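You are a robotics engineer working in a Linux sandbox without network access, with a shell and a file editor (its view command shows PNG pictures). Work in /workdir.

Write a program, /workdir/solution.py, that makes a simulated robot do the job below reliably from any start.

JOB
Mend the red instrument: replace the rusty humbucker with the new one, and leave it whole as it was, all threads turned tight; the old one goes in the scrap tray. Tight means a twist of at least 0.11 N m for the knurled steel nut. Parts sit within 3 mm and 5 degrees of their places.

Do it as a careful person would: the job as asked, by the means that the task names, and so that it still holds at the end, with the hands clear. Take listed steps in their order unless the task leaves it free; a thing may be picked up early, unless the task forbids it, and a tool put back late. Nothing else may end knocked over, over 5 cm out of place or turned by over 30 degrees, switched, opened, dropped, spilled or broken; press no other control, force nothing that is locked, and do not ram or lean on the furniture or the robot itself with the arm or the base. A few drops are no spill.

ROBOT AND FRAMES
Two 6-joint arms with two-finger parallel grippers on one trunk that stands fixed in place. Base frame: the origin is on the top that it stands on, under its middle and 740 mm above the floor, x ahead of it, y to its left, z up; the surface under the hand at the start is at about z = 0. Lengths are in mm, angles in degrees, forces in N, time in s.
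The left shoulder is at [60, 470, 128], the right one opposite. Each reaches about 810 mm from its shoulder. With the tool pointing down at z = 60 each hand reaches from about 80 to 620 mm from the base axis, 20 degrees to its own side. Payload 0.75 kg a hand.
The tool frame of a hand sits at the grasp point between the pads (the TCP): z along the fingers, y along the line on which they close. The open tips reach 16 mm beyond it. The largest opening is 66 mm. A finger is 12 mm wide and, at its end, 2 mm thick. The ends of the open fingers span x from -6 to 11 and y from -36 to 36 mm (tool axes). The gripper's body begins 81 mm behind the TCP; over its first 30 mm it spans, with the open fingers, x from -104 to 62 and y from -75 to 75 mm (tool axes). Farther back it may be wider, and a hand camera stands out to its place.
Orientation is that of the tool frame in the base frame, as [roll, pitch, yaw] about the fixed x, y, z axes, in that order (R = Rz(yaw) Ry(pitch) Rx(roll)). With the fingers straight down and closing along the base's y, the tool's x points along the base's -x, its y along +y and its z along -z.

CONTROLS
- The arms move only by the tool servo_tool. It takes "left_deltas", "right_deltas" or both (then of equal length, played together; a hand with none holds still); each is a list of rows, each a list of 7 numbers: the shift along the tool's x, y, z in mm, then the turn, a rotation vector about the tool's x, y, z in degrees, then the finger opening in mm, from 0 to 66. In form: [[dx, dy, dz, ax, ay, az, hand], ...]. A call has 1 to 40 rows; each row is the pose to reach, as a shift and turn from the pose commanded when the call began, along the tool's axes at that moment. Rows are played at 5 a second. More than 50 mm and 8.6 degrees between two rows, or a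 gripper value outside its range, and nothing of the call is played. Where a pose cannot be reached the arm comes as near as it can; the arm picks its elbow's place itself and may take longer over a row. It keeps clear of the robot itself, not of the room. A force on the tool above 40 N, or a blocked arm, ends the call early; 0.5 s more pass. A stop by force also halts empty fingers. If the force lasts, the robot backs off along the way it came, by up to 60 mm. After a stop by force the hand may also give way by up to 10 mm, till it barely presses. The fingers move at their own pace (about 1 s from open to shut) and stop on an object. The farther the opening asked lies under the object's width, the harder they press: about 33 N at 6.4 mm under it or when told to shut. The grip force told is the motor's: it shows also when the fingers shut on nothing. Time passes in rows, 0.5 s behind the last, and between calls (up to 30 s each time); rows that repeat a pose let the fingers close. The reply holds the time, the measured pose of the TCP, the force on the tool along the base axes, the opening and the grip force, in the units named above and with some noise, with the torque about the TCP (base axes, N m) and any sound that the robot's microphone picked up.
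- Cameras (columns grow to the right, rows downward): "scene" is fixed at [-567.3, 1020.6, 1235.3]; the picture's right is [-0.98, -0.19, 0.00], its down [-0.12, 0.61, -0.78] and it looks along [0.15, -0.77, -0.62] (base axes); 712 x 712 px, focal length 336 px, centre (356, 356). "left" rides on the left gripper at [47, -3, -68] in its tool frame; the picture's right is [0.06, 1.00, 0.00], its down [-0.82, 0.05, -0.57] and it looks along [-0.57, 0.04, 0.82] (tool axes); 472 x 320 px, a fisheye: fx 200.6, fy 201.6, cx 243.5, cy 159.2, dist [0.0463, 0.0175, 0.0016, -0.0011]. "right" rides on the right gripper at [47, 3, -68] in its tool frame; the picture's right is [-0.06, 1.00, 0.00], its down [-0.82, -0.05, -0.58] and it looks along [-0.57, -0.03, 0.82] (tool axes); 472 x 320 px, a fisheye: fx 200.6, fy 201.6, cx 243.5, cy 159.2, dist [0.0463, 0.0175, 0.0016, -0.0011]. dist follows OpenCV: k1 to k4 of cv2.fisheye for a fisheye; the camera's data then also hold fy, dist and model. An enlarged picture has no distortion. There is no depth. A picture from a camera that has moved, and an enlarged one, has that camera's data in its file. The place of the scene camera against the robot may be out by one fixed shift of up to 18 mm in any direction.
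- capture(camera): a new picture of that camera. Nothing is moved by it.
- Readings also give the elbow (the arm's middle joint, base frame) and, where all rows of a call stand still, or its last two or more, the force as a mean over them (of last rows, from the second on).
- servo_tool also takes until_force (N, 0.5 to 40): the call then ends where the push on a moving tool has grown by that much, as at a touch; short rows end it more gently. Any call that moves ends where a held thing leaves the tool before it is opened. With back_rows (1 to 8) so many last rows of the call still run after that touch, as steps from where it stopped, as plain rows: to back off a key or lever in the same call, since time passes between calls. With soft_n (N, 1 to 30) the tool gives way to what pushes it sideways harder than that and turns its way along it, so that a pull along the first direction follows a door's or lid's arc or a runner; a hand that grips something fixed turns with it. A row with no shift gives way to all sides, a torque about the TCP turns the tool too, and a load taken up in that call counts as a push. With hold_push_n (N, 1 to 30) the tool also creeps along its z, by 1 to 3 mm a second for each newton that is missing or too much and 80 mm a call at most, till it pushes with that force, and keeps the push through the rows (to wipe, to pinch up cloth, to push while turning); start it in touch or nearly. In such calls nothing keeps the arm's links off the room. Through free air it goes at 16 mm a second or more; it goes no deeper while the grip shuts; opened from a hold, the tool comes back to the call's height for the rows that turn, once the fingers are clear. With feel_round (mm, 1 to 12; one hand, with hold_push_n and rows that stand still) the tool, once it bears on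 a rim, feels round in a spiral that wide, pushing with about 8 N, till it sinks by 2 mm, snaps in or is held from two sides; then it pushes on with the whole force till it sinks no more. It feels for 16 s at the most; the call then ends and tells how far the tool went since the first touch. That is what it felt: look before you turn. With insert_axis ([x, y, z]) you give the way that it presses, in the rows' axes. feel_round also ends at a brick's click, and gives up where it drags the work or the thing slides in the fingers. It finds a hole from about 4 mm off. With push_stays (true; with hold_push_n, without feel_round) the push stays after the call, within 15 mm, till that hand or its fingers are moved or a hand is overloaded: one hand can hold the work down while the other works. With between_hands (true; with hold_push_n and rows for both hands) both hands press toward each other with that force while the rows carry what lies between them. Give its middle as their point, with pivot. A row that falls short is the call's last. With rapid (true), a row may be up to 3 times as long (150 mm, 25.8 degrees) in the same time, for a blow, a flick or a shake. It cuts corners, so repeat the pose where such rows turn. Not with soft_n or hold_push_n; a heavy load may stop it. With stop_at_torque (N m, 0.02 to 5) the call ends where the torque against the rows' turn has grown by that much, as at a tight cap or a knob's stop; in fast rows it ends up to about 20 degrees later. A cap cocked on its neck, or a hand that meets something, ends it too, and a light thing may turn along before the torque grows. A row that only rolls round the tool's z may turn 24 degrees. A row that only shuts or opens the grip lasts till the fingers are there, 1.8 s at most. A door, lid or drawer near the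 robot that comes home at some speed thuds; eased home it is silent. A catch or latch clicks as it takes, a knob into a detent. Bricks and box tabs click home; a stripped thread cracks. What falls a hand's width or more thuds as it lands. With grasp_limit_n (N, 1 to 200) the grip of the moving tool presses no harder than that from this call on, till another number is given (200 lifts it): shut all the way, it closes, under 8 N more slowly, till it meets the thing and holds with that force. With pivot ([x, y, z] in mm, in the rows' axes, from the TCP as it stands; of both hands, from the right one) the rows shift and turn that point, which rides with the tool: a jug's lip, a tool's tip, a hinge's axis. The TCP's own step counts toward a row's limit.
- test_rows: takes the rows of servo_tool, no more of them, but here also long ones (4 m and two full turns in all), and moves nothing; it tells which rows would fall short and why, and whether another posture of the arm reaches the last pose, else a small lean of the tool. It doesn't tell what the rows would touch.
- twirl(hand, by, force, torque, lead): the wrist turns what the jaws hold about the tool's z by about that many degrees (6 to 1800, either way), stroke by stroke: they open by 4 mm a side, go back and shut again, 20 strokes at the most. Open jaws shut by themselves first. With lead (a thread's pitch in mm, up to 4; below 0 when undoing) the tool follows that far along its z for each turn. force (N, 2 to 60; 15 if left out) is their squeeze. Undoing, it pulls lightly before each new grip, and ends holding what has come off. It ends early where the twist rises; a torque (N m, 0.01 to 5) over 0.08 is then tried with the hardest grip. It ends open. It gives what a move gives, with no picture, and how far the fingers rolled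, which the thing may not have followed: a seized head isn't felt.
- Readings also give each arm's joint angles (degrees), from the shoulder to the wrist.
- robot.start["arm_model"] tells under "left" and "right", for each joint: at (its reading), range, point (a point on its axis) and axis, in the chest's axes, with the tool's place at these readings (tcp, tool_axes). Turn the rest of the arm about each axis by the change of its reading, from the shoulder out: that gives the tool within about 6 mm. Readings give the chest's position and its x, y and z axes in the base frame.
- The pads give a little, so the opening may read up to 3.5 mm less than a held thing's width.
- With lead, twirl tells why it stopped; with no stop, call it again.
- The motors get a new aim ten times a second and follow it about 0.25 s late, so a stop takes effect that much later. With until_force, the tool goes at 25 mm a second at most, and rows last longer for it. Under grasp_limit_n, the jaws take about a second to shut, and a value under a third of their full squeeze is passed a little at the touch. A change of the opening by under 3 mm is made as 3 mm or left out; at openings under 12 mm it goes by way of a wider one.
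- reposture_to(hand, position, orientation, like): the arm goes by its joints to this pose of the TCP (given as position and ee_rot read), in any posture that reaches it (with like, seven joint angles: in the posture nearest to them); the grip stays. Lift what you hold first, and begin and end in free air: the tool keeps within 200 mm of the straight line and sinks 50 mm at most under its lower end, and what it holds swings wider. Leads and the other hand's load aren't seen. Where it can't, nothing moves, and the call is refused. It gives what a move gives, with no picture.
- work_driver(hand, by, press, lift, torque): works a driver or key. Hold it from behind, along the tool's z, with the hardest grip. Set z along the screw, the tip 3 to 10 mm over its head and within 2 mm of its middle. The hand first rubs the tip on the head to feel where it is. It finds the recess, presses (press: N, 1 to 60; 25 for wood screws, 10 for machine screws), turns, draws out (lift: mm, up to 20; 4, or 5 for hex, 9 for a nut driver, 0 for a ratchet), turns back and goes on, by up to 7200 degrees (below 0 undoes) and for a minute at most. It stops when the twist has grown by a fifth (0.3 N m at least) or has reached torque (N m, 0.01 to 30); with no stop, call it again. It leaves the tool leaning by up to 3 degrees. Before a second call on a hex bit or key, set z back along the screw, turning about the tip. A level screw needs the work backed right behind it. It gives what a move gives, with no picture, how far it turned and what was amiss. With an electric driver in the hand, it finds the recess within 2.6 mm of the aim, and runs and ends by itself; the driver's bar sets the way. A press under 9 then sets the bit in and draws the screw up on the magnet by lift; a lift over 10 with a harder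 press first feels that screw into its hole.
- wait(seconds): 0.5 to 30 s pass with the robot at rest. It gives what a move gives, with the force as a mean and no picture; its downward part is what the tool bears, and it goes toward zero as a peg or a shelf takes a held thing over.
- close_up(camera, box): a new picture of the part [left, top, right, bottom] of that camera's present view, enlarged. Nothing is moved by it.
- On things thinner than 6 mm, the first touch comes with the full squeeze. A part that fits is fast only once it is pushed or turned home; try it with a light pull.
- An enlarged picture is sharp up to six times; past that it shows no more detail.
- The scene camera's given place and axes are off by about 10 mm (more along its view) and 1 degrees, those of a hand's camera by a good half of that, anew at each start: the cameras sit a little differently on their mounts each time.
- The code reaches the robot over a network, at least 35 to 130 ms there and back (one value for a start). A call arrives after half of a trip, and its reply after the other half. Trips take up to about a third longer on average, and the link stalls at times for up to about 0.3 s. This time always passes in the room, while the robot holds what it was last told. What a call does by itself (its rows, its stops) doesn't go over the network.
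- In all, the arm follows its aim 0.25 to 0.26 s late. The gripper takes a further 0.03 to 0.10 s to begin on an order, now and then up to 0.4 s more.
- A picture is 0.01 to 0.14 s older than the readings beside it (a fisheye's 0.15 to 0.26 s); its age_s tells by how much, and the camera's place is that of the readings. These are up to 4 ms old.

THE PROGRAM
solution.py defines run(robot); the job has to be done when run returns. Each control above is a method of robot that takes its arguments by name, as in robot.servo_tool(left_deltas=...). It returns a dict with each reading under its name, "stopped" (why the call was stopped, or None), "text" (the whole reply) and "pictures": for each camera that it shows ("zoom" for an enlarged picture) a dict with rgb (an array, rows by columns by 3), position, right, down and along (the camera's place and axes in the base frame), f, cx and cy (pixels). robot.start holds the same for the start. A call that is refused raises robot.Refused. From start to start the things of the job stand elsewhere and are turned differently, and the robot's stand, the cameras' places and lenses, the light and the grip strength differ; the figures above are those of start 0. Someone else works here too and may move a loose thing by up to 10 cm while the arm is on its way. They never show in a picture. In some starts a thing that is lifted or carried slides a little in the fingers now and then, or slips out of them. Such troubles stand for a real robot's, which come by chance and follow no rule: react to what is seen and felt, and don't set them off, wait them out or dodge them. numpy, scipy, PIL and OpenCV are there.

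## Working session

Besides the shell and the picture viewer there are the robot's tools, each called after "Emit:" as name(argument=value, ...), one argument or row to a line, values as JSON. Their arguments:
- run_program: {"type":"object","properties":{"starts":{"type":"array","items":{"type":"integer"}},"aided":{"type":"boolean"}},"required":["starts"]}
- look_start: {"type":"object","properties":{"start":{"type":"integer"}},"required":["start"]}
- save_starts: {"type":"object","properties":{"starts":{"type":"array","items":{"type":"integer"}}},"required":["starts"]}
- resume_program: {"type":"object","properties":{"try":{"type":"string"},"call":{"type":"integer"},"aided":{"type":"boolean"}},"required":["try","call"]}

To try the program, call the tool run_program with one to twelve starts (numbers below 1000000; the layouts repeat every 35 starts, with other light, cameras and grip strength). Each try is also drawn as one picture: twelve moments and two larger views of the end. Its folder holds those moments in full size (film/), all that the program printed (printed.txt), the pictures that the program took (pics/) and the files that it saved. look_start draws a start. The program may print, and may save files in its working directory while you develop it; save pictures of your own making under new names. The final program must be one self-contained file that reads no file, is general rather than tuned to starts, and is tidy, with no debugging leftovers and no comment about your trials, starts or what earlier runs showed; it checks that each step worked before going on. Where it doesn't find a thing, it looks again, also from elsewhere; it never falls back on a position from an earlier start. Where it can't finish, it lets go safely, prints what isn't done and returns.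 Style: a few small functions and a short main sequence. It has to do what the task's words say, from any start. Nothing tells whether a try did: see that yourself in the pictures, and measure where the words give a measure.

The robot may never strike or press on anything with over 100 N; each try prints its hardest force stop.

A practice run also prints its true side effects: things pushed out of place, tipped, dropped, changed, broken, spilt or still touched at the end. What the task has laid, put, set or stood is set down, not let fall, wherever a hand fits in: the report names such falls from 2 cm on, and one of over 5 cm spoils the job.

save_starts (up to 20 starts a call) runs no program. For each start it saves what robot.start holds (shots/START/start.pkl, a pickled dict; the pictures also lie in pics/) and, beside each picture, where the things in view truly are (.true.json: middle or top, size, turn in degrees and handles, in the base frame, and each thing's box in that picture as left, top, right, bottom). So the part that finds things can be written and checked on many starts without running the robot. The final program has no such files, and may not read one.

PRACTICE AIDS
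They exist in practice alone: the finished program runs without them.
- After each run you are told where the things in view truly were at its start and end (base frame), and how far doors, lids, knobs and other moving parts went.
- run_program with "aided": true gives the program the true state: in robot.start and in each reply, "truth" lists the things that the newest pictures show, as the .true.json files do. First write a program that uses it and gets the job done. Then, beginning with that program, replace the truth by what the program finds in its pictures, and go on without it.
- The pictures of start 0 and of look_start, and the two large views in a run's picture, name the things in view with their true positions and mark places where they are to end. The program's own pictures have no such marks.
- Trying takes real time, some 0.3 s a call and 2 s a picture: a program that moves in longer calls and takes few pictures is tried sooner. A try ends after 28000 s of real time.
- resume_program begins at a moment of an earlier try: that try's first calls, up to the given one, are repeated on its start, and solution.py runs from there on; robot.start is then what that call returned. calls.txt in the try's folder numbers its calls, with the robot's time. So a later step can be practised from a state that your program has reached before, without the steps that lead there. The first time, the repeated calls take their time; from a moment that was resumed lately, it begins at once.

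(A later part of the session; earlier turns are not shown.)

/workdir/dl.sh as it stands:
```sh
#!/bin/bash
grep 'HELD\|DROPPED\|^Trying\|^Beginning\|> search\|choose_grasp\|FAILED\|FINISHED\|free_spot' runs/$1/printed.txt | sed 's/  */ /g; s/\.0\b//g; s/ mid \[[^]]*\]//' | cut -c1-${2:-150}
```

```bash
cd /workdir; cat dev/c_model.py dev/d_find.py
```

```text
# ---------------------------------------------------------------- shapes of the instrument and its parts
# The instrument's frame has its origin on the bench under the humbucker, x toward
# the thumb rest and y toward the neck pocket. A loose part's origin is under its middle.

BODY_TOP, PLATE_TOP, BUSH_TOP, KNOB_SEAT, SHAFT_TOP = 50.0, 52.0, 61.0, 62.0, 73.2
PLATE = at_height([
    (94.0, -25.0), (94.9, -21.0), (94.4, -9.2), (91.9, 12.4), (89.5, 24.1), (87.2, 27.5), (80.0, 31.0),
    (66.7, 34.9), (55.1, 37.3), (45.3, 37.9), (-13.9, 38.1), (-37.5, 40.2), (-44.5, 44.1), (-52.8, 60.0),
    (-60.9, 86.4), (-66.9, 101.0), (-71.1, 105.1), (-80.9, 105.5), (-96.4, 102.8), (-107.6, 99.2),
    (-111.8, 95.2), (-117.2, 80.4), (-122.8, 59.4), (-126.3, 44.0), (-127.4, 34.3), (-127.4, 14.5),
    (-126.6, -15.0), (-125.6, -30.8), (-124.0, -36.5), (-119.5, -40.4), (-110.2, -43.7), (-100.4, -45.4),
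    (-88.6, -45.8), (15.9, -46.2), (55.4, -45.6), (67.1, -44.5), (78.2, -40.0), (88.9, -31.2)], PLATE_TOP)
BODY = at_height([
    (-75, 139), (-104, 122), (-122, 94), (-131, 38), (-130, -44), (-145, -94), (-150, -150), (-144, -186),
    (-122, -230), (-102, -244), (54, -244), (100, -220), (131, -190), (138, -130), (130, -14), (120, 14),
    (96, 34), (14, 50), (9, 99), (-31, 108)], BODY_TOP)
POSTS = np.array([(-89.0, 78.0), (-96.0, 28.0), (-100.0, -20.0)])
SHAFTS = [circle((*post, SHAFT_TOP), 5, 8)[0] for post in POSTS]
FITTINGS = [rectangle(*sides, 66, trim=0)[0] for sides in (
    (-43, -23, -274, -228), (-127, -85, -77, -57), (85, 132, -112, -92),         # clamps
    (-40, 40, -178, -138), (-44, 44, -120, -74))]                                # bridge and its pickup
TRAY_WALLS = [apply(spin(z=turn), box((62, 65), (-65, 65), (30,))[[0, 2, 3, 1]]) for turn in (0, 90, 180, 270)]
CAVITY = rectangle(-43.35, 43.35, -19.6, 19.4, BODY_TOP)
PICKUP_SEAT = shift(z=36)
PICKUP_RIM = rectangle(-34.8, 34.8, -18.8, 18.8, trim=5)
POLE_PITCH = 10.19
POLES = [circle((POLE_PITCH * (k - 2.5), y, 26.64), 2.56, 12) for k in range(6) for y in (-9.19, 9.19)]
POLES = [np.concatenate(part) for part in zip(*POLES)]
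PICKUP_CASE = box((-35, 35), (-19, 19), (0, 26))
EARS = [box((35 * end, 43 * end), (-6, 6), (0, 12)) for end in (-1, 1)]
PICKUP_HULL = np.concatenate([PICKUP_CASE, *EARS])
NUT_HULL = lathed([(8.22, 0), (8.56, 0.34), (8.56, 7.66), (8.22, 8)])
KNOB_HULL = lathed([(10.35, 0), (10.13, 14.5), (8, 15.9), (5.5, 17), (3, 17.7)])
KNURL = np.concatenate([circle((0, 0, z), 10.15, 60)[0] for z in (2, 5, 8, 11)])
PLATE_RIM = polyline(PLATE, 2.0)
WINDOW = rectangle(-36.1, 36.1, -20.05, 20.05, PLATE_TOP, trim=4)
REST_FOOT = rectangle(61.3, 71, -29, 24, PLATE_TOP, trim=4)


def plate_edges(eye):
    """The plate's rim, where the thumb rest does not hide it, and the foot of the thumb rest."""
    return [(*in_sight(PLATE_RIM, eye, box((59, 73), (-30, 25), (52, 67))), cream_tone),
            (*facing(REST_FOOT, eye), shade_tone)]


def plate_model(eye, view):
    return plate_edges(eye) + [(*circle((*post, PLATE_TOP), 5.23, 24), shade_tone) for post in POSTS]


def body_model(eye, view):
    """Bridge pickup, bridge and neck pocket."""
    return [(*rectangle(-34.1, 34.5, -115.4, -78.2, 60.3), silver_tone),
            (*rectangle(-39.9, 39.6, -177.5, -138.2, 53.3), silver_tone),
            (*polyline(at_height([(-30.1, 100), (-30.1, 46.6), (10, 46.6)], BODY_TOP), 2, False, 2), on_red_tone)]


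def posts_model(eye, view):
    return [(*circle((*POSTS[2], BUSH_TOP), 2.95, 16), shade_tone),
            *[(*circle((*post, SHAFT_TOP), 2, 16), any_tone) for post in POSTS[:2]]]


def closed_model(eye, view):
    return body_model(eye, view) + plate_edges(eye) + [(*facing(WINDOW, eye), shade_tone)]


def open_model(eye, view):
    return body_model(eye, view) + posts_model(eye, view) + [(*CAVITY, any_tone)]


def pickup_model(eye, pole_tone, colour):
    """The poles and the far rim, or, where these are turned away, the outlines of the case and its brass ears."""
    if unit(eye - (0, 0, 26))[2] < 0.25:
        return [(*silhouette(PICKUP_CASE, eye, 2.2), lambda inside, _: colour(inside)),
                *[(*in_sight(silhouette(ear, eye), eye, PICKUP_CASE), yellow_tone) for ear in EARS]]
    X, along = prism(PICKUP_RIM, 0, 25.9, eye)
    return [(*POLES, pole_tone), (X[X[:, 2] > 0], along[X[:, 2] > 0], any_tone)]


def new_model(eye, view):
    return pickup_model(eye, light_tone, blackish)


def rusty_model(eye, view):
    return pickup_model(eye, shade_tone, brownish)


def nut_model(eye, view):
    face = (0, 0, 8 * (eye[2] > 4))
    bore = circle(face, 5.0) if abs(unit(eye - face)[2]) > 0.2 else circle(face, 5.0, 0)
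    rim = facing(circle(face, 8.22, 48), eye)
    return [(*silhouette(NUT_HULL, eye), shade_tone), (*bore, any_tone), (*rim, any_tone)]


def knob_model(eye, view):
    """The outline and the near rim; from the side also the knurl, and from below the bore."""
    sight = unit(eye - (0, 0, 9))
    rims = [rim for rim, shown in (((10.13, 14.5), sight[2] > -0.3), ((10.3, 12.4), abs(sight[2]) < 0.6),
                                   ((10.35, 0), sight[2] < -0.15)) if shown]
    knurl = KNURL[(KNURL[:, :2] @ sight[:2] > 7) & (abs(sight[2]) < 0.5)]
    return [(*silhouette(KNOB_HULL, eye), any_tone), (knurl, 0 * knurl + (0, 0, 1), any_tone),
            (*circle((0, 0, 0), 3.5, 36 * (sight[2] < -0.25)), any_tone),
            *[(*facing(circle((0, 0, z), radius, 60), eye), any_tone) for radius, z in rims]]


def tray_model(eye, view):
    X, along = prism(rectangle(-65, 65, -65, 65, spacing=3, trim=12), 0, 30, eye)
    return [(X, along, yellow_tone)]


@dataclass(eq=False)
class Part:
    """A loose part: how it looks, how it is held, and where it was seen last."""
    name: str
    model: object                   # its edges, for fitting
    hull: np.ndarray                # points that enclose it
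    likeness: object                # how much each place of a map looks like it
    turns: tuple                    # the turns about the upright that leave it looking the same
    tilts: tuple = ()               # how it may lie after a fall: (tilt, so many ways round)
    width: float = 0.0              # the opening that reads when it is held
    grasp: np.ndarray = None        # the tool's pose on it
    slide: float = 0.0              # how far along it the fingers may also take it
    other_grasps: tuple = ()        # for when it has fallen over
    share: float = 0.6              # so much of its outline must be seen
    slack: float = 4.5              # so far above its seat it may seem to be when it is in
    seat: np.ndarray = None         # its place on the instrument
    pose: np.ndarray = None
    leads: tuple = ()               # the poses that earlier searches took it to have

    @property
    def round(self):
        return len(self.turns) > 4

    @property
    def top(self):
        return self.hull[:, 2].max()

    @property
    def middle(self):
        return (self.hull.min(0) + self.hull.max(0)) / 2

    @property
    def footprint(self):
        points = self.hull[:, :2].astype(np.float32)
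        return cv2.convexHull(points)[:, 0] if np.ptp(self.hull[:, 2]) else points

    def span(self, grasp):
        """The opening that reads when it is held by this grasp."""
        return self.top - 0.6 if self.other_grasps and abs(grasp[2, 1]) > 0.7 else self.width

    def laid(self, M, place):
        """Its pose, turned as M is, with its middle over the place and its lowest point at that height."""
        low = np.r_[apply(M, self.middle)[:2], apply(M, self.hull)[:, 2].min()]
        return shift(*(place - low)) @ M

    def settled(self, M):
        """Its pose once it has tipped from M onto the nearest face."""
        tilt = swing(M[:3, 2], (0, 0, 1))
        place = np.r_[apply(M, self.middle)[:2], apply(M, self.hull)[:, 2].min()]
        return self.laid(spin(*unit(tilt) * wrap(norm(tilt), 90)) @ M, place)

    def turned_over(self, M):
        """Its pose with the two ends of its widest part swapped."""
        radii = norm(self.hull[:, :2], axis=1)
        return M @ shift(z=self.hull[radii > 0.9 * radii.max(), 2].max()) @ spin(x=180)

    def distance(self, A, B):
        """How far apart two of its poses lie on the map."""
        return norm((apply(A, self.middle) - apply(B, self.middle))[:2])

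    def fit(self, view, M, sigma, reach):
        """Its match near M in a view; a row of poles may have been matched one off."""
        best = fit([view], self.model, M, apply(M, self.middle), sigma, reach)
        for x in (POLE_PITCH, -POLE_PITCH) if self.slide else ():
            while 0.4 < best.share < 0.9:
                M = best.pose @ shift(x=x)
                other = fit([view], self.model, M, apply(M, self.middle), (1, 1, 2, 2, 2, 1), 12)
                if other.share < best.share + 0.03:
                    break
                best = other
        return best

    def outline(self):
        """The outline of its top, as it lies."""
        points = apply(self.pose, self.hull)
        return at_height(cv2.convexHull(points[:, :2].astype(np.float32))[:, 0], points[:, 2].max())


ANY_TURN = tuple(range(-180, 180, 30))
NEW = Part("new humbucker", new_model, PICKUP_HULL, black_spot, (0, 180), ((25, 8), (90, 4), (180, 1)),
           37.4, down((0, 0, 17.5 + TIP)), 24,
           [shift(z=13) @ spin(x=roll) @ down((0, 0, depth + TIP)) for roll, depth in ((90, 8), (179, 4.5))])
RUSTY = replace(NEW, name="rusty humbucker", model=rusty_model, likeness=brownish)
NUT = Part("nut", nut_model, NUT_HULL, small_spot, ANY_TURN, ((25, 8), (90, 16)),
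           16.0, down((0, 0, 2 + TIP)), share=0.5, slack=2.2)
KNOB = Part("knob", knob_model, KNOB_HULL, small_spot, ANY_TURN, ((25, 8), (90, 24), (180, 1)),
            20.0, down((0, 0, 4 + TIP)))
TRAY = Part("scrap tray", tray_model, box((-65, 65), (-65, 65), (0, 30)), yellowish, (0, 90, 180, 270))
THUMB_REST = shift(65.5, 4, 56.5) @ spin(x=-30) @ down((0, 0, TIP), -90)
COVER = Part("scratch plate", plate_model, PLATE, creamy, (0,), ((12, 8),), 11.2, THUMB_REST)


# ---------------------------------------------------------------- finding things on the bench

CELL = 2.0                          # of the map of the bench within the arms' reach
GRID = np.stack(np.meshgrid(np.arange(0, 680, CELL), np.arange(-600, 600, CELL), indexing="ij"), -1)


def cells(points):
    return np.round((np.asarray(points)[..., :2] - GRID[0, 0]) / CELL).astype(np.int32)[..., ::-1]


def at(chart, points):
    """What a map holds at these points."""
    return chart[tuple(np.clip(cells(points)[..., ::-1], 0, np.array(chart.shape) - 1).T)]


def covered(outlines):
    """The map's cells that lie inside of these outlines."""
    mask = np.zeros(GRID.shape[:2], np.uint8)
    for outline in outlines:
        cv2.fillPoly(mask, [cells(outline)], 1)
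    return mask > 0


def widened(mask, by):
    return cv2.dilate(mask.astype(np.uint8), np.ones((2 * by + 1,) * 2)) > 0


def shadow(points, eye):
    """The map's cells that a convex thing hides from the eye."""
    flat = eye + (points - eye) * eye[2] / (eye[2] - points[:, 2:])
    return covered([cv2.convexHull(flat[:, :2].astype(np.float32))[:, 0]])


def clearings(bare, radius, cost, most):
    """Places that are bare for this radius round them, the cheapest first."""
    free = (cv2.distanceTransform(bare.astype(np.uint8), cv2.DIST_L2, 5) * CELL > radius) & (cost < most)
    places = []
    while free.any():
        places.append(GRID[free][cost[free].argmin()])
        free &= norm(GRID - places[-1], axis=-1) > 20
    return places


def relief(height):
    return np.dstack([GRID, np.broadcast_to(height, GRID.shape[:2])])


def top_view(views, height):
    """The pictures as one map, with what they show taken to lie at this height; black where unseen."""
    X = relief(height)
    rgb = np.zeros(X.shape, np.float32)
    for view in views:
        rgb = np.where(rgb.any(-1, keepdims=True), rgb, view.colours(X))
    return rgb


def likely_places(rgb, part, allowed, count):
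    """Where, and how turned, the part's footprint stands out most from its surroundings."""
    seen = rgb.any(-1).astype(np.float32)
    half = int(norm(part.footprint, axis=1).max() / CELL) + 8
    likeness = part.likeness(rgb).astype(np.float32) * seen
    yaws = [0] if part.round else np.arange(0, 360 / len(part.turns), 10)
    scores = []
    for yaw in yaws:
        inside = np.zeros((2 * half + 1,) * 2, np.float32)
        outline = apply(spin(z=yaw), at_height(part.footprint, 0))[:, 1::-1] / CELL + half
        cv2.fillPoly(inside, [np.round(16 * outline).astype(np.int32)], 1, shift=4)
        ring = cv2.dilate(inside, np.ones((11, 11))) - cv2.dilate(inside, np.ones((3, 3)))
        (a, shown), (b, around) = [[cv2.filter2D(m, -1, k / k.sum(), borderType=cv2.BORDER_CONSTANT)
                                    for m in (likeness, seen)] for k in (inside, ring)]
        scores.append((a / (shown + 0.01) - b / (around + 0.01)) * ramp(shown, 0.4, 0.9) * (around > 0.3))
    best, score = np.argmax(scores, 0), np.max(scores, 0) * allowed
    for _ in range(count):
        cell = np.unravel_index(score.argmax(), score.shape)
        if score[cell] < 0.05:
            return
        yield shift(*GRID[cell]) @ spin(z=yaws[best[cell]])
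        score[norm(GRID - GRID[cell], axis=-1) < 0.7 * half * CELL] = 0


def lookouts(hand, near):
    """Poses from which the hand's camera sees the bench round a point, then farther off."""
    side = 1 if hand.side == "left" else -1
    for dx, dy, lean in ((0, 0, 15), (0, 20, -32), (70, -40, 25), (0, -130, 0), (0, 130, -10),
                         (0, -130, -32), (90, 130, 25)):
        x, y = np.clip(near[0], 250, 310) + dx, side * np.clip(side * near[1] + dy, 80, 420)
        lookout = down((x, y, 200)) @ spin(y=-lean)
        if hand.solve(hand.reading_for(lookout), margin=12) is not None:
            yield lookout


def clearance(points, obstacles):
    """How far the points stay from upright obstacles, each given by the outline of its top."""
    room = np.inf
    for outline in obstacles:
        polygon = outline[:, :2].astype(np.float32)
        for x, y, _ in points[points[:, 2] < outline[0, 2] + 1]:
            room = min(room, -cv2.pointPolygonTest(polygon, (x, y), True))
    return room


def postures(part, M, floor):
    """The ways that a part may have come to rest near M: upright, aslant, on its side, upside down."""
    tilts = [way for tilt, count in part.tilts if part.pose is not None for way in circle(0, tilt, count)[0]]
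    place = np.r_[apply(M, part.middle)[:2], floor]
    ways = [part.laid(spin(z=heading(M)) @ spin(*tilt), place) for tilt in [(0, 0, 0), *tilts]]
    return ways + around(ways[0], 14)


def lean_of(M):
    """The turn that would point the tool straight down."""
    return swing(M[:3, 2], (0, 0, -1))


def headroom(M, gap):
    """How far the tool could sink from pose M before its fingers or its body come too near to the bench."""
    shape = hand_shape(gap)
    return (apply(M, shape)[:, 2] - np.interp(TIP - shape[:, 2], (0, 80), (1.5, 9))).min()


def grasps(part, floor):
    """Ways to take a part as it lies: (awkwardness, its pose as turned, the tool's pose)."""
    pinch = np.array([0, 0, TIP - 3])
    slides = np.unique(np.linspace(-part.slide, part.slide, 5))
    rolls = (0, 11, -11, 22, -22) if part.slide else (0,)
    for (rank, grasp), turn, slide, pitch, roll in product(enumerate([part.grasp, *part.other_grasps]), part.turns,
                                                           slides, range(-180, 180, 15), rolls):
        lying = part.pose @ spin(z=turn)
        goal = lying @ shift(x=slide) @ grasp @ nudge(np.r_[0, 0, 0, roll, 0, 0], pinch)
        goal = goal @ nudge(np.r_[0, 0, 0, 0, pitch, 0], pinch)
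        lean = norm(lean_of(goal))
        if lean < 52 and (lift := max(0, floor - headroom(goal, part.width + 12))) < 7:
            unusual = rank + (abs(slide) + abs(pitch + 7)) / 12 + abs(roll) / 4
            yield unusual + lean / 40 + abs(wrap(heading(goal))) / 200, lying, shift(z=lift) @ goal


def righted(part, grasp):
    """The postures in which this grasp can set a part down so that it does not tip back, the most upright first;
    each with the tool's pose for taking it on from there."""
    lean, ways = lean_of(grasp), []
    for tilt in (0, 20, 35, 90, 105, 180) if part.round else (0, 20, 35, 47, 90, 120, 180):
        if (-40 if tilt in (90, 180) else -5) < norm(lean) - tilt < (58 if part.round else 62):
            posture = part.laid(spin(*unit(lean) * tilt), np.zeros(3))
            stalled = tilt > max(50, norm(lean) - 20)                   # then the next grasp has to lean
            onward = nudge(np.r_[0, 0, 0, unit(lean) * 35 * stalled], part.middle) @ part.grasp
            ways.append((headroom(posture @ grasp, part.span(grasp) + 11), posture, onward))
    need = min(-1, max(way[0] for way in ways))
    return [way[1:] for way in ways if way[0] >= need]
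```

```bash
cd /workdir; ./dl.sh 076_start3 200; cat tdrop2.py; ls runs/076_start0; grep -n 'FAILED\|call ' runs/076_start0/printed.txt | tail -5; sed -n '/DROPPED/,$p' runs/076_start0/printed.txt | cut -c1-200 | head -90
```

```text
 > search scrap tray [ 379. -366.1 -11.1 -0.2 1.9] true [([375, -360, 15], -89, 0, [0, 30])]
 > search new humbucker [ 234.4 -277.2 2.2 -187.3 1.3] true [([237, -276, 14], 84, 0, [0, 27])]
HELD? truth [([237, -276, 14], 84, 0, [0, 27])]
 > choose_grasp [ 234.4 -277.2 2.2 -7.3 1.3] [-15.36 0. -0.44 -0. -15. -0. ] 49.4
 > free_spot [ 222. -344. 0. -0.9 0. ]
HELD? truth [([224, -343, 14], 88, 0, [0, 27])]
 > choose_grasp [ 223.7 -343.6 2.3 -1.6 0.7] [ 0. 0. 0. -0. -0. 0.] 49.4
HELD at call 119 [([224, -341, 116], 89, 1, [102, 130])]
 > search new humbucker [ 196.6 -299.5 16.3 4.4 89.9] true [([212, -297, 19], -177, 90, [0, 38])]
DROPPED at call 145
HELD? truth [([212, -297, 19], -177, 90, [0, 38])]
 > choose_grasp [ 196.6 -299.5 16.3 -175.6 89.9] [ 0. -24. -20.5 90. 0. -0. ] 37.4
 > free_spot [ 223.9 -331.5 10.9 -0.9 35. ]
HELD? truth [([241, -344, 14], -90, 0, [0, 27])]
 > choose_grasp [ 223.5 -339.5 0.6 0.4 1.6] [ 0. 0. 0. -0. 0. 0.] 49.4
HELD at call 242 [([238, -342, 114], -89, 1, [100, 128])]
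 > search new humbucker [ 152.2 -172.9 -4.1 -132.8 1.1] true [([162, -172, 14], 138, 0, [0, 27])]
DROPPED at call 253
HELD? truth [([162, -172, 14], 138, 0, [0, 27])]
 > choose_grasp [ 152.2 -172.9 -4.1 47.2 1.1] [ 3.36 0. -0.44 -0. 15. -0. ] 49.4
 > free_spot [ 222. -344. 0. -0.9 0. ]
HELD? truth [([226, -341, 14], 89, 0, [0, 27])]
 > choose_grasp [ 219.6 -343.8 1.3 -0.9 1. ] [-0. 0. 0. -0. -0. 0.] 49.4
HELD at call 314 [([223, -340, 117], 90, 1, [103, 131])]
 > search new humbucker [ 176.1 -205.6 22.3 -252.6 91.1] true [([189, -198, 19], -151, 90, [0, 38])]
DROPPED at call 424
HELD? truth [([189, -198, 19], -151, 90, [0, 38])]
 > choose_grasp [ 176.1 -205.6 22.3 -252.6 91.1] [ -3.36 -23.56 -20.5 89.44 -11.77 -11.77] 37.4
 > free_spot [ 198.2 -282.2 15.7 52.2 35. ]
HELD? truth [([219, -285, 14], -45, 0, [0, 27])]
 > choose_grasp [ 204.4 -286.5 -0.4 45.6 1.3] [-0. 0. 0. -0. 0. -0.] 49.4
HELD at call 485 [([217, -286, 117], -44, 1, [104, 131])]
FINISHED
def t_drop(bench, n, seed, budget):
    rng = np.random.default_rng(seed)
    part, hand = bench.new, bench.right
    def held():
        hand.rise()
        if hand.holds_askew(): raise Blocked('askew')
        hand.see_held()
        print('HELD at call', CALLS[0], truth('new humbucker'))
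    for i in range(n):
        LIMIT[0] = CALLS[0] + budget
        carry_out(bench, lambda b: b.handle(hand, part, held))
        LIMIT[0] = CALLS[0] + budget
        for _ in range(200):
            place = down((rng.uniform(150, 260), rng.uniform(-330, -180), rng.uniform(75, 120)), rng.uniform(-180, 180)) @ spin(x=rng.choice([-1, 1]) * rng.uniform(45, 65))
            c = (place @ hand.held)[:3, 3]
            if clearance(np.array([[*c[:2], 0]]), bench.obstacles()) > 40 and c[0] > 140 and bench.suits(hand, part, place): break
        hand.travel(place)
        try: hand.grip(66)
        except Lost: pass
        part.pose = hand.pose @ hand.held; hand.part = None
        hand.move(hand.pose @ shift(z=-30))
        bench.search(hand, part)
        print('DROPPED at call', CALLS[0])
    LIMIT[0] = CALLS[0] + budget
    carry_out(bench, lambda b: b.handle(hand, part, held))
LIMIT = [1e9]
_cg = Bench.choose_grasp
def cg(self, *a):
    if CALLS[0] > LIMIT[0]: raise Failed('enough')
    print('HELD? truth', truth('new humbucker'))
    return _cg(self, *a)
Bench.choose_grasp = cg
_steps = steps
def steps():
    s = _steps()
    return s[:3] + [('drop', t_drop, *TD)]
calls.txt
check.pkl
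film
film.png
log.pkl
moves.pkl
pics
printed.txt
solution.py
30:== supplies call 41
84:== drop call 80
101:HELD at call 93 [([169.0, -264.0, 115.0], 144.0, 0, [101.0, 128.0])]
140:DROPPED at call 206
557:FAILED drop enough || 2.67 times; it has an f, cx and cy of its own ['run', 'carry_out', 't_drop', 'carry_out', '<lambda>', 'handle', 'pick_up', 'cg']
DROPPED at call 206
HELD? truth [([215.0, -293.0, 19.0], -179.0, 90, [0.0, 38.0])]
 > choose_grasp [ 222.4 -295.5   18.3   50.7   86.2] [  0.  -24.  -20.5  90.   -0.   -0. ] 37.4
  r travel [ 250.  -349.1  200. ] miss [ 1.5 -0.7  3.3] [ 0.6 -0.4  0.1] gap 66.0 c208 
  r travel [ 250.  -349.1  200. ] miss [ 1.8 -0.  -0.6] [-0.2  0.  -0.4] gap 66.0 c209 
   fit closed_model #[133, 134] share 0.81 ev 6.4 d [-5.22  3.3  -1.58] [0.68 0.83 0.04]
   fit closed_model #[133, 134] share 0.81 ev 6.4 d [-5.54  3.4  -1.47] [ 0.65  0.79 -0.  ]
 > fix True [ -3.07 -11.64  -2.87  -2.69   0.19  -1.97]
  r travel [ 250.  -369.1  200. ] miss [-1.5  0.5  1.1] [-0.2 -0.2  0.2] gap 66.0 c224 
  r travel [ 250.  -369.1  200. ] miss [-1.1  0.7 -0.1] [-0.2  0.1  0.2] gap 66.0 c225 
   fit closed_model #[135, 136] share 0.00 ev -0.0 d [0. 0. 0.] [0. 0. 0.]
   fit closed_model #[135, 136] share 0.00 ev -0.0 d [0. 0. 0.] [0. 0. 0.]
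 > fix False [ -3.07 -11.64  -2.87  -2.69   0.19  -1.97]
 > free_spot [ 199.2 -336.3   13.9   48.8   47. ]
  r travel [ 215.  -300.   135.9] miss [-0.2  0.9 -1.1] [0.1 0.1 0.2] gap 37.0 c284 
  r travel [ 215.  -300.   102.8] miss [0.4 0.6 1. ] [ 0.1 -0.1 -0.3] gap 37.0 c285 
   fit new_model #[137] share 0.67 ev 2.5 d [-2.01 -0.03 -6.93] [-1.84  1.75 -0.61]
   fit new_model #[137] share 0.60 ev 1.7 d [-0.26 -2.73 -0.02] [-1.08  0.71  0.04]
   fit new_model #[137] share 0.46 ev 0.1 d [0.11 0.01 0.43] [-1.09 -0.23  0.07]
   fit new_model #[138] share 0.65 ev 2.3 d [-18.84  -2.05  -7.66] [-3.13 -2.01 -0.68]
   fit new_model #[138] share 0.57 ev 1.3 d [-0.08 -0.49  0.26] [-0.55  0.28  0.03]
   fit new_model #[138] share 0.47 ev 0.3 d [-0.01  0.24  0.61] [-0.76  0.21  0.14]
   fit new_model #[138] share 0.67 ev 2.6 d [-13.37 -12.65  -8.73] [ 2.67 -2.43 -0.57]
   fit new_model #[138] share 0.48 ev 0.3 d [-0.05 -0.12  1.39] [-1.62  0.27 -0.34]
   fit new_model #[138] share 0.49 ev 0.4 d [-0.12 -0.04  2.36] [-2.89  0.24 -0.32]
   fit new_model #[138] share 0.69 ev 2.8 d [ -0.75 -18.03  -8.53] [ 2.98 -2.16 -0.48]
   fit new_model #[138] share 0.44 ev -0.1 d [ 0.08 -0.15  1.22] [ 1.27 -0.42  0.15]
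   fit new_model #[138] share 0.47 ev 0.2 d [ 0.01  0.73 -0.  ] [-1.03  0.04  0.03]
   fit new_model #[138] share 0.71 ev 3.0 d [ 11.86 -12.77  -8.5 ] [ 3.01 -1.81 -0.44]
   fit new_model #[138] share 0.44 ev -0.1 d [ 0.07 -0.16  1.22] [ 1.27 -0.37  0.13]
   fit new_model #[138] share 0.48 ev 0.3 d [ 0.04  0.67 -0.2 ] [-1.26 -0.06  0.  ]
   fit new_model #[138] share 0.68 ev 2.7 d [17.21  0.06 -8.67] [ 2.72 -1.99 -0.52]
   fit new_model #[138] share 0.48 ev 0.3 d [-0.04 -0.11  1.42] [-1.49  0.18 -0.3 ]
   fit new_model #[138] share 0.49 ev 0.4 d [-0.11  0.    2.29] [-2.9   0.2  -0.34]
   fit new_model #[138] share 0.65 ev 2.3 d [11.66 10.74 -7.72] [-3.27 -1.31 -0.65]
   fit new_model #[138] share 0.57 ev 1.3 d [ 0.01 -0.54  0.31] [-0.46 -0.01  0.03]
   fit new_model #[138] share 0.48 ev 0.4 d [0.01 0.18 0.58] [-0.63  0.14  0.15]
   fit new_model #[138] share 0.64 ev 2.2 d [ 0.08 14.45 -3.05] [ 0.42 -2.55 -1.11]
   fit new_model #[138] share 0.60 ev 1.6 d [ 0.13 -0.72  0.29] [-0.43 -0.4  -0.05]
   fit new_model #[138] share 0.46 ev 0.1 d [ 0.01 -0.13  0.87] [-1.1   0.15  0.  ]
   fit new_model #[138] share 0.65 ev 2.3 d [-13.54  10.62  -7.58] [-2.97 -2.11 -0.69]
   fit new_model #[138] share 0.57 ev 1.3 d [-0.08 -0.45  0.19] [-0.63  0.26  0.04]
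   fit new_model #[138] share 0.47 ev 0.3 d [-0.02  0.32  0.64] [-0.93  0.26  0.15]
  r travel [ 211.6 -296.5   55. ] miss [1.2 0.6 0.1] [0.  0.1 0.2] gap 37.0 c288 
   fit new_model #[139] share 0.69 ev 2.7 d [-0.42 -1.62  2.26] [-1.64  2.52 -0.19]
   fit new_model #[139] share 0.56 ev 1.2 d [-0.23 -0.36  0.19] [ 0.36  0.76 -0.02]
   fit new_model #[139] share 0.48 ev 0.4 d [0.   0.18 0.01] [-0.15  0.    0.02]
  r feel [ 210.4 -297.    38.2] miss [-1.2 -0.3  0.6] [ 0.  -0.1 -0.1] gap 37.0 c290 
  r home_in [ 210.5 -296.9   38.2] miss [-1.6 -0.6 -0.4] [-0.4  0.3 -0.1] gap 37.0 c291 
  r home_in [ 210.5 -297.    38.2] miss [-0.4  0.6  0.1] [-0.  -0.1 -0. ] gap 37.0 c292 
  r grip at [ 210.7 -298.    38.2] j6 52.0 F [-0.2, 1.2, 0.7] Tz 0.0 gap 26.6 c293 
  r take [ 210.7 -298.    68.2] miss [-0.5 -0.6  0. ] [-0.2 -0.  -0.1] gap 26.6 c294 
   fit new_model #[140] share 0.53 ev 0.9 d [ 1.19 -0.6   1.73] [-0.02 -2.07 -0.21]
   fit new_model #[140] share 0.42 ev -0.3 d [0.52 0.01 1.65] [-0.18  0.15  0.08]
   fit new_model #[140] share 0.38 ev -0.7 d [ 0.45 -0.    1.8 ] [-0.63  0.53  0.09]
   fit new_model #[141] share 0.56 ev 1.1 d [-1.45  2.09  5.07] [1.48 8.27 0.14]
   fit new_model #[141] share 0.44 ev -0.1 d [-0.21 -2.06  0.59] [-1.09  0.72 -0.18]
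   fit new_model #[141] share 0.40 ev -0.5 d [0.02 0.3  0.87] [-1.38 -0.12 -0.15]
 > see_held False [ -1.19 -12.82  -9.57  90.46  -0.34   0.33]
  r rise [ 211.6 -298.3  135.8] miss [-0.8  0.8  0.1] [-0.  -0.  -0.2] gap 26.6 c297 
  r travel [ 203.9 -341.7  131.6] miss [-0.6  0.7  2.4] [ 0.5  0.  -0.3] gap 26.6 c298 
  r travel [ 203.9 -341.7   70.1] miss [-1.3  0.8  0.7] [ 0.5 -0.  -0.4] gap 26.6 c299 
  r feel [ 203.9 -341.7   20.1] miss [ -1.    2.4 -11.1] [ 0.  -0.1  0. ] gap 26.6 c301 stopped in row 13 (right hand): the force on the tool changed by as much as was asked; the commanded pose now li
  r feel [ 203.9 -341.7   20.1] miss [ -1.2   2.6 -10.9] [-0.1 -0.1  0.1] gap 26.6 c303 stopped in row 3 (right hand): the force on the tool changed by as much as was asked; the commanded pose now lie
  r feel [ 203.9 -341.7   20.1] miss [ -1.3   2.7 -10.8] [-0.3 -0.1  0.3] gap 26.6 c305 stopped in row 3 (right hand): the force on the tool changed by as much as was asked; the commanded pose now lie
  r grip at [ 203.2 -343.5   33.2] j6 65.4 F [-5.1, 0.5, 11.6] Tz -0.18 gap 35.5 c306 
  r release [ 224.4 -361.7   61.9] miss [-1.5  1.2 -0.8] [-0.   0.3 -0.1] gap 37.5 c307 
   fit new_model #[142] share 0.45 ev 0.0 d [ 21.29 -17.79   3.87] [ 0.91  0.96 -0.14]
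   fit new_model #[142] share 0.28 ev -1.9 d [ 0.01 -0.08  0.1 ] [0.07 0.24 0.13]
   fit new_model #[142] share 0.44 ev -0.1 d [-0.83 -0.28 -0.54] [-0.86 -0.42  0.36]
   fit new_model #[143] share 0.46 ev 0.2 d [ -0.95 -17.36   3.55] [0.24 1.2  0.47]
   fit new_model #[143] share 0.27 ev -2.0 d [-0.01 -0.08  0.07] [0.08 0.09 0.  ]
   fit new_model #[143] share 0.48 ev 0.3 d [-0.83  0.37 -1.09] [-1.16 -1.18  0.13]
   fit new_model #[143] share 0.46 ev 0.1 d [ -3.79 -23.74 -10.22] [-1.13  0.    0.92]
   fit new_model #[143] share 0.23 ev -2.5 d [-0.72 -0.34 -0.32] [-0.28  0.3   0.14]
   fit new_model #[143] share 0.27 ev -2.1 d [ 0.84  1.03 -0.01] [ 0.14 -0.44 -0.48]
   fit new_model #[143] share 0.48 ev 0.4 d [ -4.37  -8.99 -36.78] [ 1.79  0.36 -0.93]
   fit new_model #[143] share 0.37 ev -0.9 d [-0.36 -0.28 -0.12] [-0.18  0.32  0.19]
   fit new_model #[143] share 0.35 ev -1.2 d [0.4  0.43 0.01] [-0.05  0.08  0.17]
   fit new_model #[143] share 0.51 ev 0.7 d [ 10.49  -3.33 -36.98] [ 3.65 -1.83 -3.25]
   fit new_model #[143] share 0.36 ev -1.0 d [-0.21 -0.07 -0.19] [-0.39  0.74  0.45]
   fit new_model #[143] share 0.34 ev -1.4 d [-0.22 -0.23  0.03] [-0.39  0.23  0.41]
   fit new_model #[143] share 0.41 ev -0.5 d [ 14.74   9.22 -36.41] [1.07 1.67 0.28]
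   fit new_model #[143] share 0.44 ev -0.1 d [-1.43 -1.29 -0.28] [-0.52  0.27  0.34]
   fit new_model #[143] share 0.35 ev -1.2 d [-0.    0.    0.03] [ 0.06 -0.07  0.03]
   fit new_model #[143] share 0.40 ev -0.6 d [1.17 1.3  0.  ] [ 0.06 -0.01  0.07]
   fit new_model #[143] share 0.30 ev -1.9 d [ -0.66  14.24 -35.83] [1.58 2.01 0.17]
   fit new_model #[143] share 0.47 ev 0.2 d [13.88 -2.22  2.45] [-1.13 -0.18  0.58]
   fit new_model #[143] share 0.46 ev 0.1 d [ 0.77 -0.31  0.92] [ 1.07  1.11 -0.21]
   fit new_model #[143] share 0.33 ev -1.4 d [ 0.   -0.   -0.03] [ 0.07 -0.04  0.04]
```

```bash
cd /workdir; cat dev/b_hand.py
```

```text
# ---------------------------------------------------------------- the hands

TIP = 16.0                                          # fingertips beyond the TCP
CLEAR = 120.0                                       # the fingertips' height for travel
FINGER = np.array([[11.74, 10.53, -4], [7.7, 1.47, 16.6], [7.84, -0.06, 16],
                   [-1.97, -0.12, 15.9], [-9.25, 1.9, -4]])   # as the hand's camera sees it
KNUCKLE = box((-30, 17), (6, 80), (-38,))
FRICTION = np.array([0.11, 0.78, 0.42, 0.15, 0.22, 0.17])     # how far it holds each joint back
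JOINTS = [0, 1, 3, 4, 5, 6]
SURE = 3.2                                          # so much evidence does not come by chance


def both_sides(points, gap):
    points = points + (0, gap / 2, 0)
    return points, (points * (1, -1, 1))[::-1]


def fingers_model(eye, view):
    return [(*polyline(line, 0.8, closed=False, trim=0.6), dark_tone) for line in both_sides(FINGER, view.gap)]


def hand_shape(gap):
    """Points on the fingers' flanks, the gripper's body and the camera, in the tool frame."""
    flank = [box((-2 - 0.37 * h, 7.8 + 0.19 * h), (0, 2 + 0.44 * h), (TIP - h,)) for h in range(0, 80, 4)]
    body = box(np.linspace(-104, 62, 7), np.linspace(-75, 75, 7), (-81, -111, -141))
    camera = box((55,), (-15, 15), (-62,))
    return np.concatenate([*both_sides(np.concatenate(flank), gap), body, camera])


class Arm:
    """One arm, with the sag and friction of its joints allowed for."""

    part = held = None                                         # what it holds, and where in the tool frame

    def __init__(self, robot, side):
        self.robot, self.side, self.team = robot, side, [self]
        start = robot.start
        arm = start["arm_model"][side]
        chest = pose(np.array(start["chest axes"]).T, start["chest position"])
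        self.tool = chest @ pose(Rotation.from_matrix(np.array(arm["tool_axes"]).T).as_matrix(), arm["tcp"])
        axes = unit(np.array(arm["axis"])[JOINTS]) @ chest[:3, :3].T
        self.sense = np.r_[np.ones(5), -np.sign(axes[5] @ self.tool[:3, 2])]    # both wrists undo as they count up
        self.axes, self.rest = axes * self.sense[:, None], np.array(arm["at"])[JOINTS] * self.sense
        self.limits = np.array(arm["range"])[JOINTS]
        self.pivots = apply(chest, arm["point"])[JOINTS]
        self.note(start)
        self.error = np.zeros(6)                               # true pose minus reading
        self.doubt = 1.0                                       # about that: 0 just after a fix, 1 with none
        self.aim, self.opening = self.read, 66.0               # as commanded last
        self.sag = np.array([0, -0.5, 0, 0, 0, 0.0])           # how far weight holds each joint back
        self.friction, self.tuned_at = FRICTION, np.full(6, np.inf)

    def note(self, reply):
        self.readings = {name.removeprefix(self.side + "_"): value for name, value in reply.items()}
        turn = Rotation.from_euler("xyz", self.readings["ee_rot"], degrees=True)
        self.read = pose(turn.as_matrix(), self.readings["position"])
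        self.joints = np.array(self.readings["joint angles"])[JOINTS] * self.sense
        self.gap = self.readings["finger_gap"]

    def call(self, control, **arguments):
        reply = control(**arguments)
        for arm in self.team:
            arm.note(reply)
        return reply

    @property
    def pose(self):
        return moved(self.read, self.error)

    def reading_for(self, goal):
        return pose(spin(*-self.error[3:])[:3, :3] @ goal[:3, :3], goal[:3, 3] - self.error[:3])

    def forward(self, q):
        """Tool pose and Jacobian at the joint angles q."""
        M, axes, pivots = np.eye(4), [], []
        for axis, pivot, angle in zip(self.axes, self.pivots, q - self.rest):
            axes.append(M[:3, :3] @ axis)
            pivots.append(apply(M, pivot))
            M = M @ nudge(np.r_[0, 0, 0, axis * angle], pivot)
        M = M @ self.tool
        return M, np.r_[np.radians(np.cross(axes, M[:3, 3] - pivots)).T, np.transpose(axes)]

    def solve(self, read, q=None, margin=0.0):
        """Joint angles that give this reading, or None where it is out of reach."""
        q = np.array(self.joints if q is None else q, float)
        for _ in range(40):
            q[2] = max(q[2], 13)                               # a straight elbow could bend either way
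            M, J = self.forward(q)
            step = np.linalg.lstsq(J, offset(M, read), rcond=1e-6)[0]
            q += step / max(1, abs(step).max() / 12)
            if abs(step).max() < 1e-3:
                q[5] = wrap(q[5])
                return q if ((q > self.limits[:, 0] + margin) & (q < self.limits[:, 1] - margin)).all() else None
        return None

    def rows(self, aims):
        return {f"{self.side}_deltas": [[*map(float, (*M[:3, 3], *rotvec(M), self.opening))]
                                        for M in inv(self.aim) @ np.array(aims)]}

    def can_reach(self, goal):
        """Whether the arm gets to the goal from above, clear of the robot's own body."""
        way = [self.reading_for(M) for M in (shift(x=-8) @ raised(goal), goal @ shift(z=-60), goal @ shift(z=4))]
        if any(self.solve(M, margin=6) is None for M in way):
            return False
        return "every row is in reach" in self.robot.test_rows(**self.rows(way))["text"]

    def play(self, aims, opening=None, **options):
        """Command these poses, one a row; returns the reply."""
        self.opening = self.opening if opening is None else opening
        before, way = self.read, offset(self.aim, aims[0])
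        n = int(max(norm(way[:3]) / 40, norm(way[3:]) / 7)) + 1
        lead_in = [moved(self.aim, way * k / n) for k in range(1, n)]
        reply = self.call(self.robot.servo_tool, **self.rows(lead_in + aims), **options)
        self.aim, way = aims[-1], offset(before, self.read)
        self.doubt = min(1.0, self.doubt + norm(way[:3]) / 300 + norm(way[3:]) / 900)
        short = "out of reach" in reply["text"] and norm(offset(self.read, self.aim))
        if reply["stopped"] or short or "hold_push_n" in options:
            self.anchor()
        if self.part and self.gap < self.part.span(inv(self.held)) - 2.5:
            lost, self.part = self.part, None
            lost.pose = self.pose @ self.held
            raise Lost(f"the {lost.name} slipped out of the fingers")
        if short > 15 and not reply["stopped"]:
            raise Blocked(f"the {self.side} hand fell short of its goal")
        if reply["stopped"] and not options:
            raise Blocked(f"the {self.side} hand met something on its way")
        return reply

    def strain(self):
        """The joint angles, and how far the command pulls at each joint beyond its weight."""
        q, aimed = self.solve(self.read), self.solve(self.aim)
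        return (self.joints, np.zeros(6)) if q is None or aimed is None else (q, aimed - q - self.sag)

    def relaxed(self):
        """A command that holds the arm where it is, with no joint about to slip."""
        q, strain = self.strain()
        return self.forward(q + self.sag + strain.clip(-0.3 * self.friction, 0.3 * self.friction))[0]

    def anchor(self):
        """Command afresh the pose that leaves the arm where it is, free of strain."""
        self.aim = self.forward(self.strain()[0] + self.sag)[0]
        angles = Rotation.from_matrix(self.aim[:3, :3]).as_euler("xyz", degrees=True)
        try:
            self.call(self.robot.reposture_to, hand=self.side, position=self.aim[:3, 3].tolist(),
                      orientation=angles.tolist(), like=self.readings["joint angles"])
        except self.robot.Refused:
            self.aim = self.read

    def tune(self):
        """In free air: swing each joint to and fro to learn its sag and friction in this posture."""
        self.anchor()
        q, sway, lags = self.strain()[0] + self.sag, (3 * FRICTION + 2) * (1, -1, 1, 1, 1, 1), []
        for steps in 2 * [(0.3, 0.6, 1, 1), (0.7, 0.4, 0, 0)]:
            self.play([self.forward(q + k * sway)[0] for k in steps])
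            lags.append(self.strain()[1] + self.sag)
        felt = (np.mean(lags[::2], 0) - np.mean(lags[1::2], 0)) / 2 * np.sign(sway)
        self.friction = np.clip((FRICTION + 2 * felt) / 3, 0.8 * FRICTION, 1.6 * FRICTION)
        self.sag, self.tuned_at = np.mean(lags, 0), q

    def move(self, goal, opening=None, pace=30.0, insist=False, **options):
        """One straight move; False if it ended at a touch."""
        target, friction = self.reading_for(goal), self.friction
        way = offset(self.read, target)
        (q0, strain), q1 = self.strain(), self.solve(target)
        near = self.solve(moved(target, -way * min(1, 8 / (norm(way) + 1e-9))), q1)
        if q1 is None or near is None:
            raise Blocked(f"the {self.side} hand cannot reach {goal[:3, 3].round()}")
        if abs(q1[5] - q0[5]) > 120:
            self.roll(q1[5])
            return self.move(goal, opening, pace, **options)
        sense = np.sign(q1 - near) * (abs(q1 - near) > friction / 4)
        lead = np.where(sense, sense * np.clip(sense * strain * insist, friction, 1.6 * friction),
                        strain.clip(-0.3 * friction, 0.3 * friction))
        end = self.forward(q1 + self.sag + lead)[0]
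        first = moved(self.read, offset(target, end)) if norm(way[:3]) < 60 else self.aim
        way = offset(first, end)
        n = int(np.ceil(max(norm(way[:3]) / pace, norm(way[3:]) / 6, 1)))
        aims = [moved(first, way * min(k / n, 1)) for k in range(n + 2)]
        for k in range(0, len(aims), 34):
            if self.play(aims[k:k + 34], opening, **options)["stopped"]:
                return False
        if not options:
            q = self.strain()[0]
            self.sag += 0.3 * (sense * (q - q0) > 2 * friction) * np.clip(q1 - q, -friction, friction)
        return True

    def feel(self, goal, force):
        """Move slowly toward the goal; False if something stands in the way, and not just friction."""
        stuck = 0
        for _ in range(6):
            before = self.pose
            if self.move(goal, pace=4, until_force=force + 4 * stuck):
                return True
            stuck = stuck + 1 if norm(offset(before, self.pose)[:3]) < 2 else 0
            if stuck == 2:
                break
        return False

    def reach(self, goal, within, point=(0, 0, TIP)):
        """Move gently to the goal, and then exactly."""
        def far():
            return norm(offset(self.pose, goal)[:3]) > 5
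        if far() and not self.feel(goal, 14) and far():
            raise Blocked(f"the {self.side} hand met something on its way")
        self.home_in(goal, within, point)

    def home_in(self, goal, within, point):
        """Correct until a point of the tool lies within (sideways, height) of its goal, or bears on something."""
        for _ in range(12):
            miss = offset(self.pose @ shift(*point), goal @ shift(*point))
            level = norm(miss[3:]) < 1.2
            arrived = level and norm(miss[:2]) < within[0] and abs(miss[2]) < within[1]
            if arrived or norm(self.readings["ft_force"]) > 20:
                return
            J = self.forward(self.joints)[1]
            J_point = J + np.r_[np.radians(np.cross(J[3:].T, self.pose[:3, :3] @ point)).T, 0 * J[3:]]
            across = abs(unit(J[:3, 0]) @ miss[:3])
            used = np.ones(6)
            if level and norm(miss) < 5:            # joints move in jerks: leave alone those that are right
                used[1] = abs(np.linalg.solve(J_point, miss)[1]) > 0.4
                if across < 0.5 * within[0]:
                    used[[0, 3, 5]] = 0
                elif norm(miss[:2]) ** 2 - across ** 2 < (0.5 * within[0]) ** 2 and abs(miss[2]) < within[1]:
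                    used[[1, 2, 4]] = 0
            weights = np.array([1, 1, 1, 0.3, 0.3, 0.3])
            dq = np.linalg.lstsq(J_point * used * weights[:, None], miss * weights, rcond=1e-6)[0]
            self.move(moved(self.pose, J @ dq), pace=4, insist=True)

    def travel(self, goal, opening=None):
        """Go to a pose by way of the free air over everything on the bench."""
        if norm(offset(self.pose, goal) * (1, 1, 0, 1, 1, 1)) > 20:
            self.rise()
            self.move(raised(goal), opening)
            if abs(self.joints - self.tuned_at)[1:3].max() > 30 and self.pose[0, 3] > 220:
                self.tune()
        self.move(goal, opening, pace=15)

    def rise(self):
        """Go straight up to the height for travel, or as far as the arm reaches."""
        for lift in np.arange(raised(self.pose)[2, 3] - self.pose[2, 3], 5, -8):
            if self.solve(self.reading_for(shift(z=lift) @ self.pose)) is not None:
                return self.move(shift(z=lift) @ self.pose, pace=15)

    def press(self, force, seconds=1.0, **options):
        """Bear down with this force."""
        return self.play([self.aim] * round(5 * seconds), hold_push_n=force, **options)

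    def grip(self, opening):
        self.play([self.relaxed()] * 2, opening)
        return self.gap

    def roll(self, to, rise=0.0):
        """Turn the last joint alone to this angle."""
        by, start = self.joints[5] - to, self.relaxed()
        n = max(int(np.ceil(abs(by) / 23)), 1)
        self.play([start @ shift(z=-rise * k / n) @ spin(z=by * k / n) for k in range(n + 1)])


def raised(M):
    """The tool pose M, lifted to the height for travel."""
    return shift(z=max(0.0, CLEAR - apply(M, (0, 0, TIP))[2])) @ M


class Hand(Arm):
    """An arm with its camera, by which it corrects its own pose and finds parts."""

    def __init__(self, robot, side):
        super().__init__(robot, side)
        self.lens = robot.start["pictures"][side]
        self.mount = inv(self.read) @ camera_pose(self.lens)   # the camera as the robot reports it
        self.eye = self.mount                                  # the camera as it really sits

    def picture(self, low, high, subject=None):
        """A sharp picture of this part of the view, with the fingers and their load masked."""
        pic = self.robot.close_up(camera=self.side, box=[int(v) for v in (*low, *high)])["pictures"]["zoom"]
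        self.read = camera_pose(pic) @ inv(self.mount)
        view = View(pic, self.pose @ self.eye)
        view.gap = self.gap
        for finger in both_sides(np.r_[FINGER, KNUCKLE], self.gap):
            view.hide(apply(self.pose, finger))
        if self.part and self.part is not subject:
            view.hide(apply(self.pose @ self.held, self.part.hull))
        return view

    def look(self, points, margin, subject=None):
        uv = pixels(self.lens, apply(inv(self.pose @ self.eye), points))
        size = np.array(self.lens["rgb"].shape[1::-1])
        middle = np.clip((uv.min(0) + uv.max(0)) / 2, 50, size - 50)
        half = np.minimum(np.minimum(middle, size - middle), np.clip(np.ptp(uv, axis=0).max() / 2 + margin, 30, 130))
        return self.picture(middle - half, middle + half, subject)

    def look_around(self):
        return [self.picture((left, 10), (left + 230, 240)) for left in (20, 225)]

    def calibrate(self):
        """Find how the camera really sits, from the fingers at two openings."""
        views = []
        for opening in (24.0, 66.0):
            self.grip(opening)
            views.append(self.look(apply(self.pose, np.concatenate(both_sides(FINGER, self.gap))), 30))
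            views[-1].camera = self.mount
            views[-1].hidden[:] = 0
        M, share, _ = fit(views, fingers_model, np.eye(4), self.mount[:3, 3], (6, 5, 6, 0.5, 0.5, 0.5), 80)
        if share > 0.7:
            self.eye = inv(M) @ self.mount
        return share > 0.7

    def fix(self, model, M, views=None):
        """Correct the hand's pose by pictures of a model that is known to stand at M."""
        views, tries = views or self.look_around(), []
        for doubt in sorted({min(self.doubt, 0.4), 1.0}):
            sigma = np.r_[[1 + 9 * doubt] * 3, [0.4 + 4 * doubt] * 3]
            tries.append(fit(views, model, M, self.pose[:3, 3], sigma, 12 + 70 * doubt, least=110))
            if tries[-1].share > 0.88:
                break
        seen, share, _ = max(tries, key=lambda found: found.share)
        if share > 0.68:
            correction = M @ inv(seen)
            self.error, self.doubt = offset(self.read, correction @ self.pose), 0.0
            for view in views:
                view.camera = correction @ view.camera
        return share > 0.68

    def match(self, part, guesses, doubt, tilt):
        """Fit a part to one picture from each of these poses."""
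        hull = np.concatenate([apply(M, part.hull) for M in guesses])
        distance = norm(hull.mean(0) - (self.pose @ self.eye)[:3, 3])
        view = self.look(hull, 8 + 400 * doubt / distance, part)
        sigma = (doubt, doubt, doubt, tilt, tilt, tilt if part.round else max(tilt, 1 + doubt))
        for M in guesses:
            yield part.fit(view, M, sigma, 12 + 3 * doubt * view.lens["f"] / distance)

    def see(self, part, M, doubt, tilt=3.0):
        """The pose of a part that lies within about doubt mm of M, or None."""
        [first] = self.match(part, [M], doubt, tilt)
        if first.evidence < SURE and doubt > 7:
            for other in self.match(part, around(M, 2 * doubt), doubt, tilt):
                if other.evidence > SURE:
                    return other.pose
        return first.pose if first.share > part.share else None

    def holds_askew(self):
        return norm(swing(self.held[:3, 2], inv(self.part.grasp)[:3, 2])) > 8

    def see_held(self, watcher=None):
        """Find again how the held part sits in the fingers."""
        for doubt, tilt in ((2, 3), (6, 12)):
            seen = (watcher or self).see(self.part, self.pose @ self.held, doubt, tilt)
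            if seen is not None:
                self.held = inv(self.pose) @ seen
                return True
        return False
```

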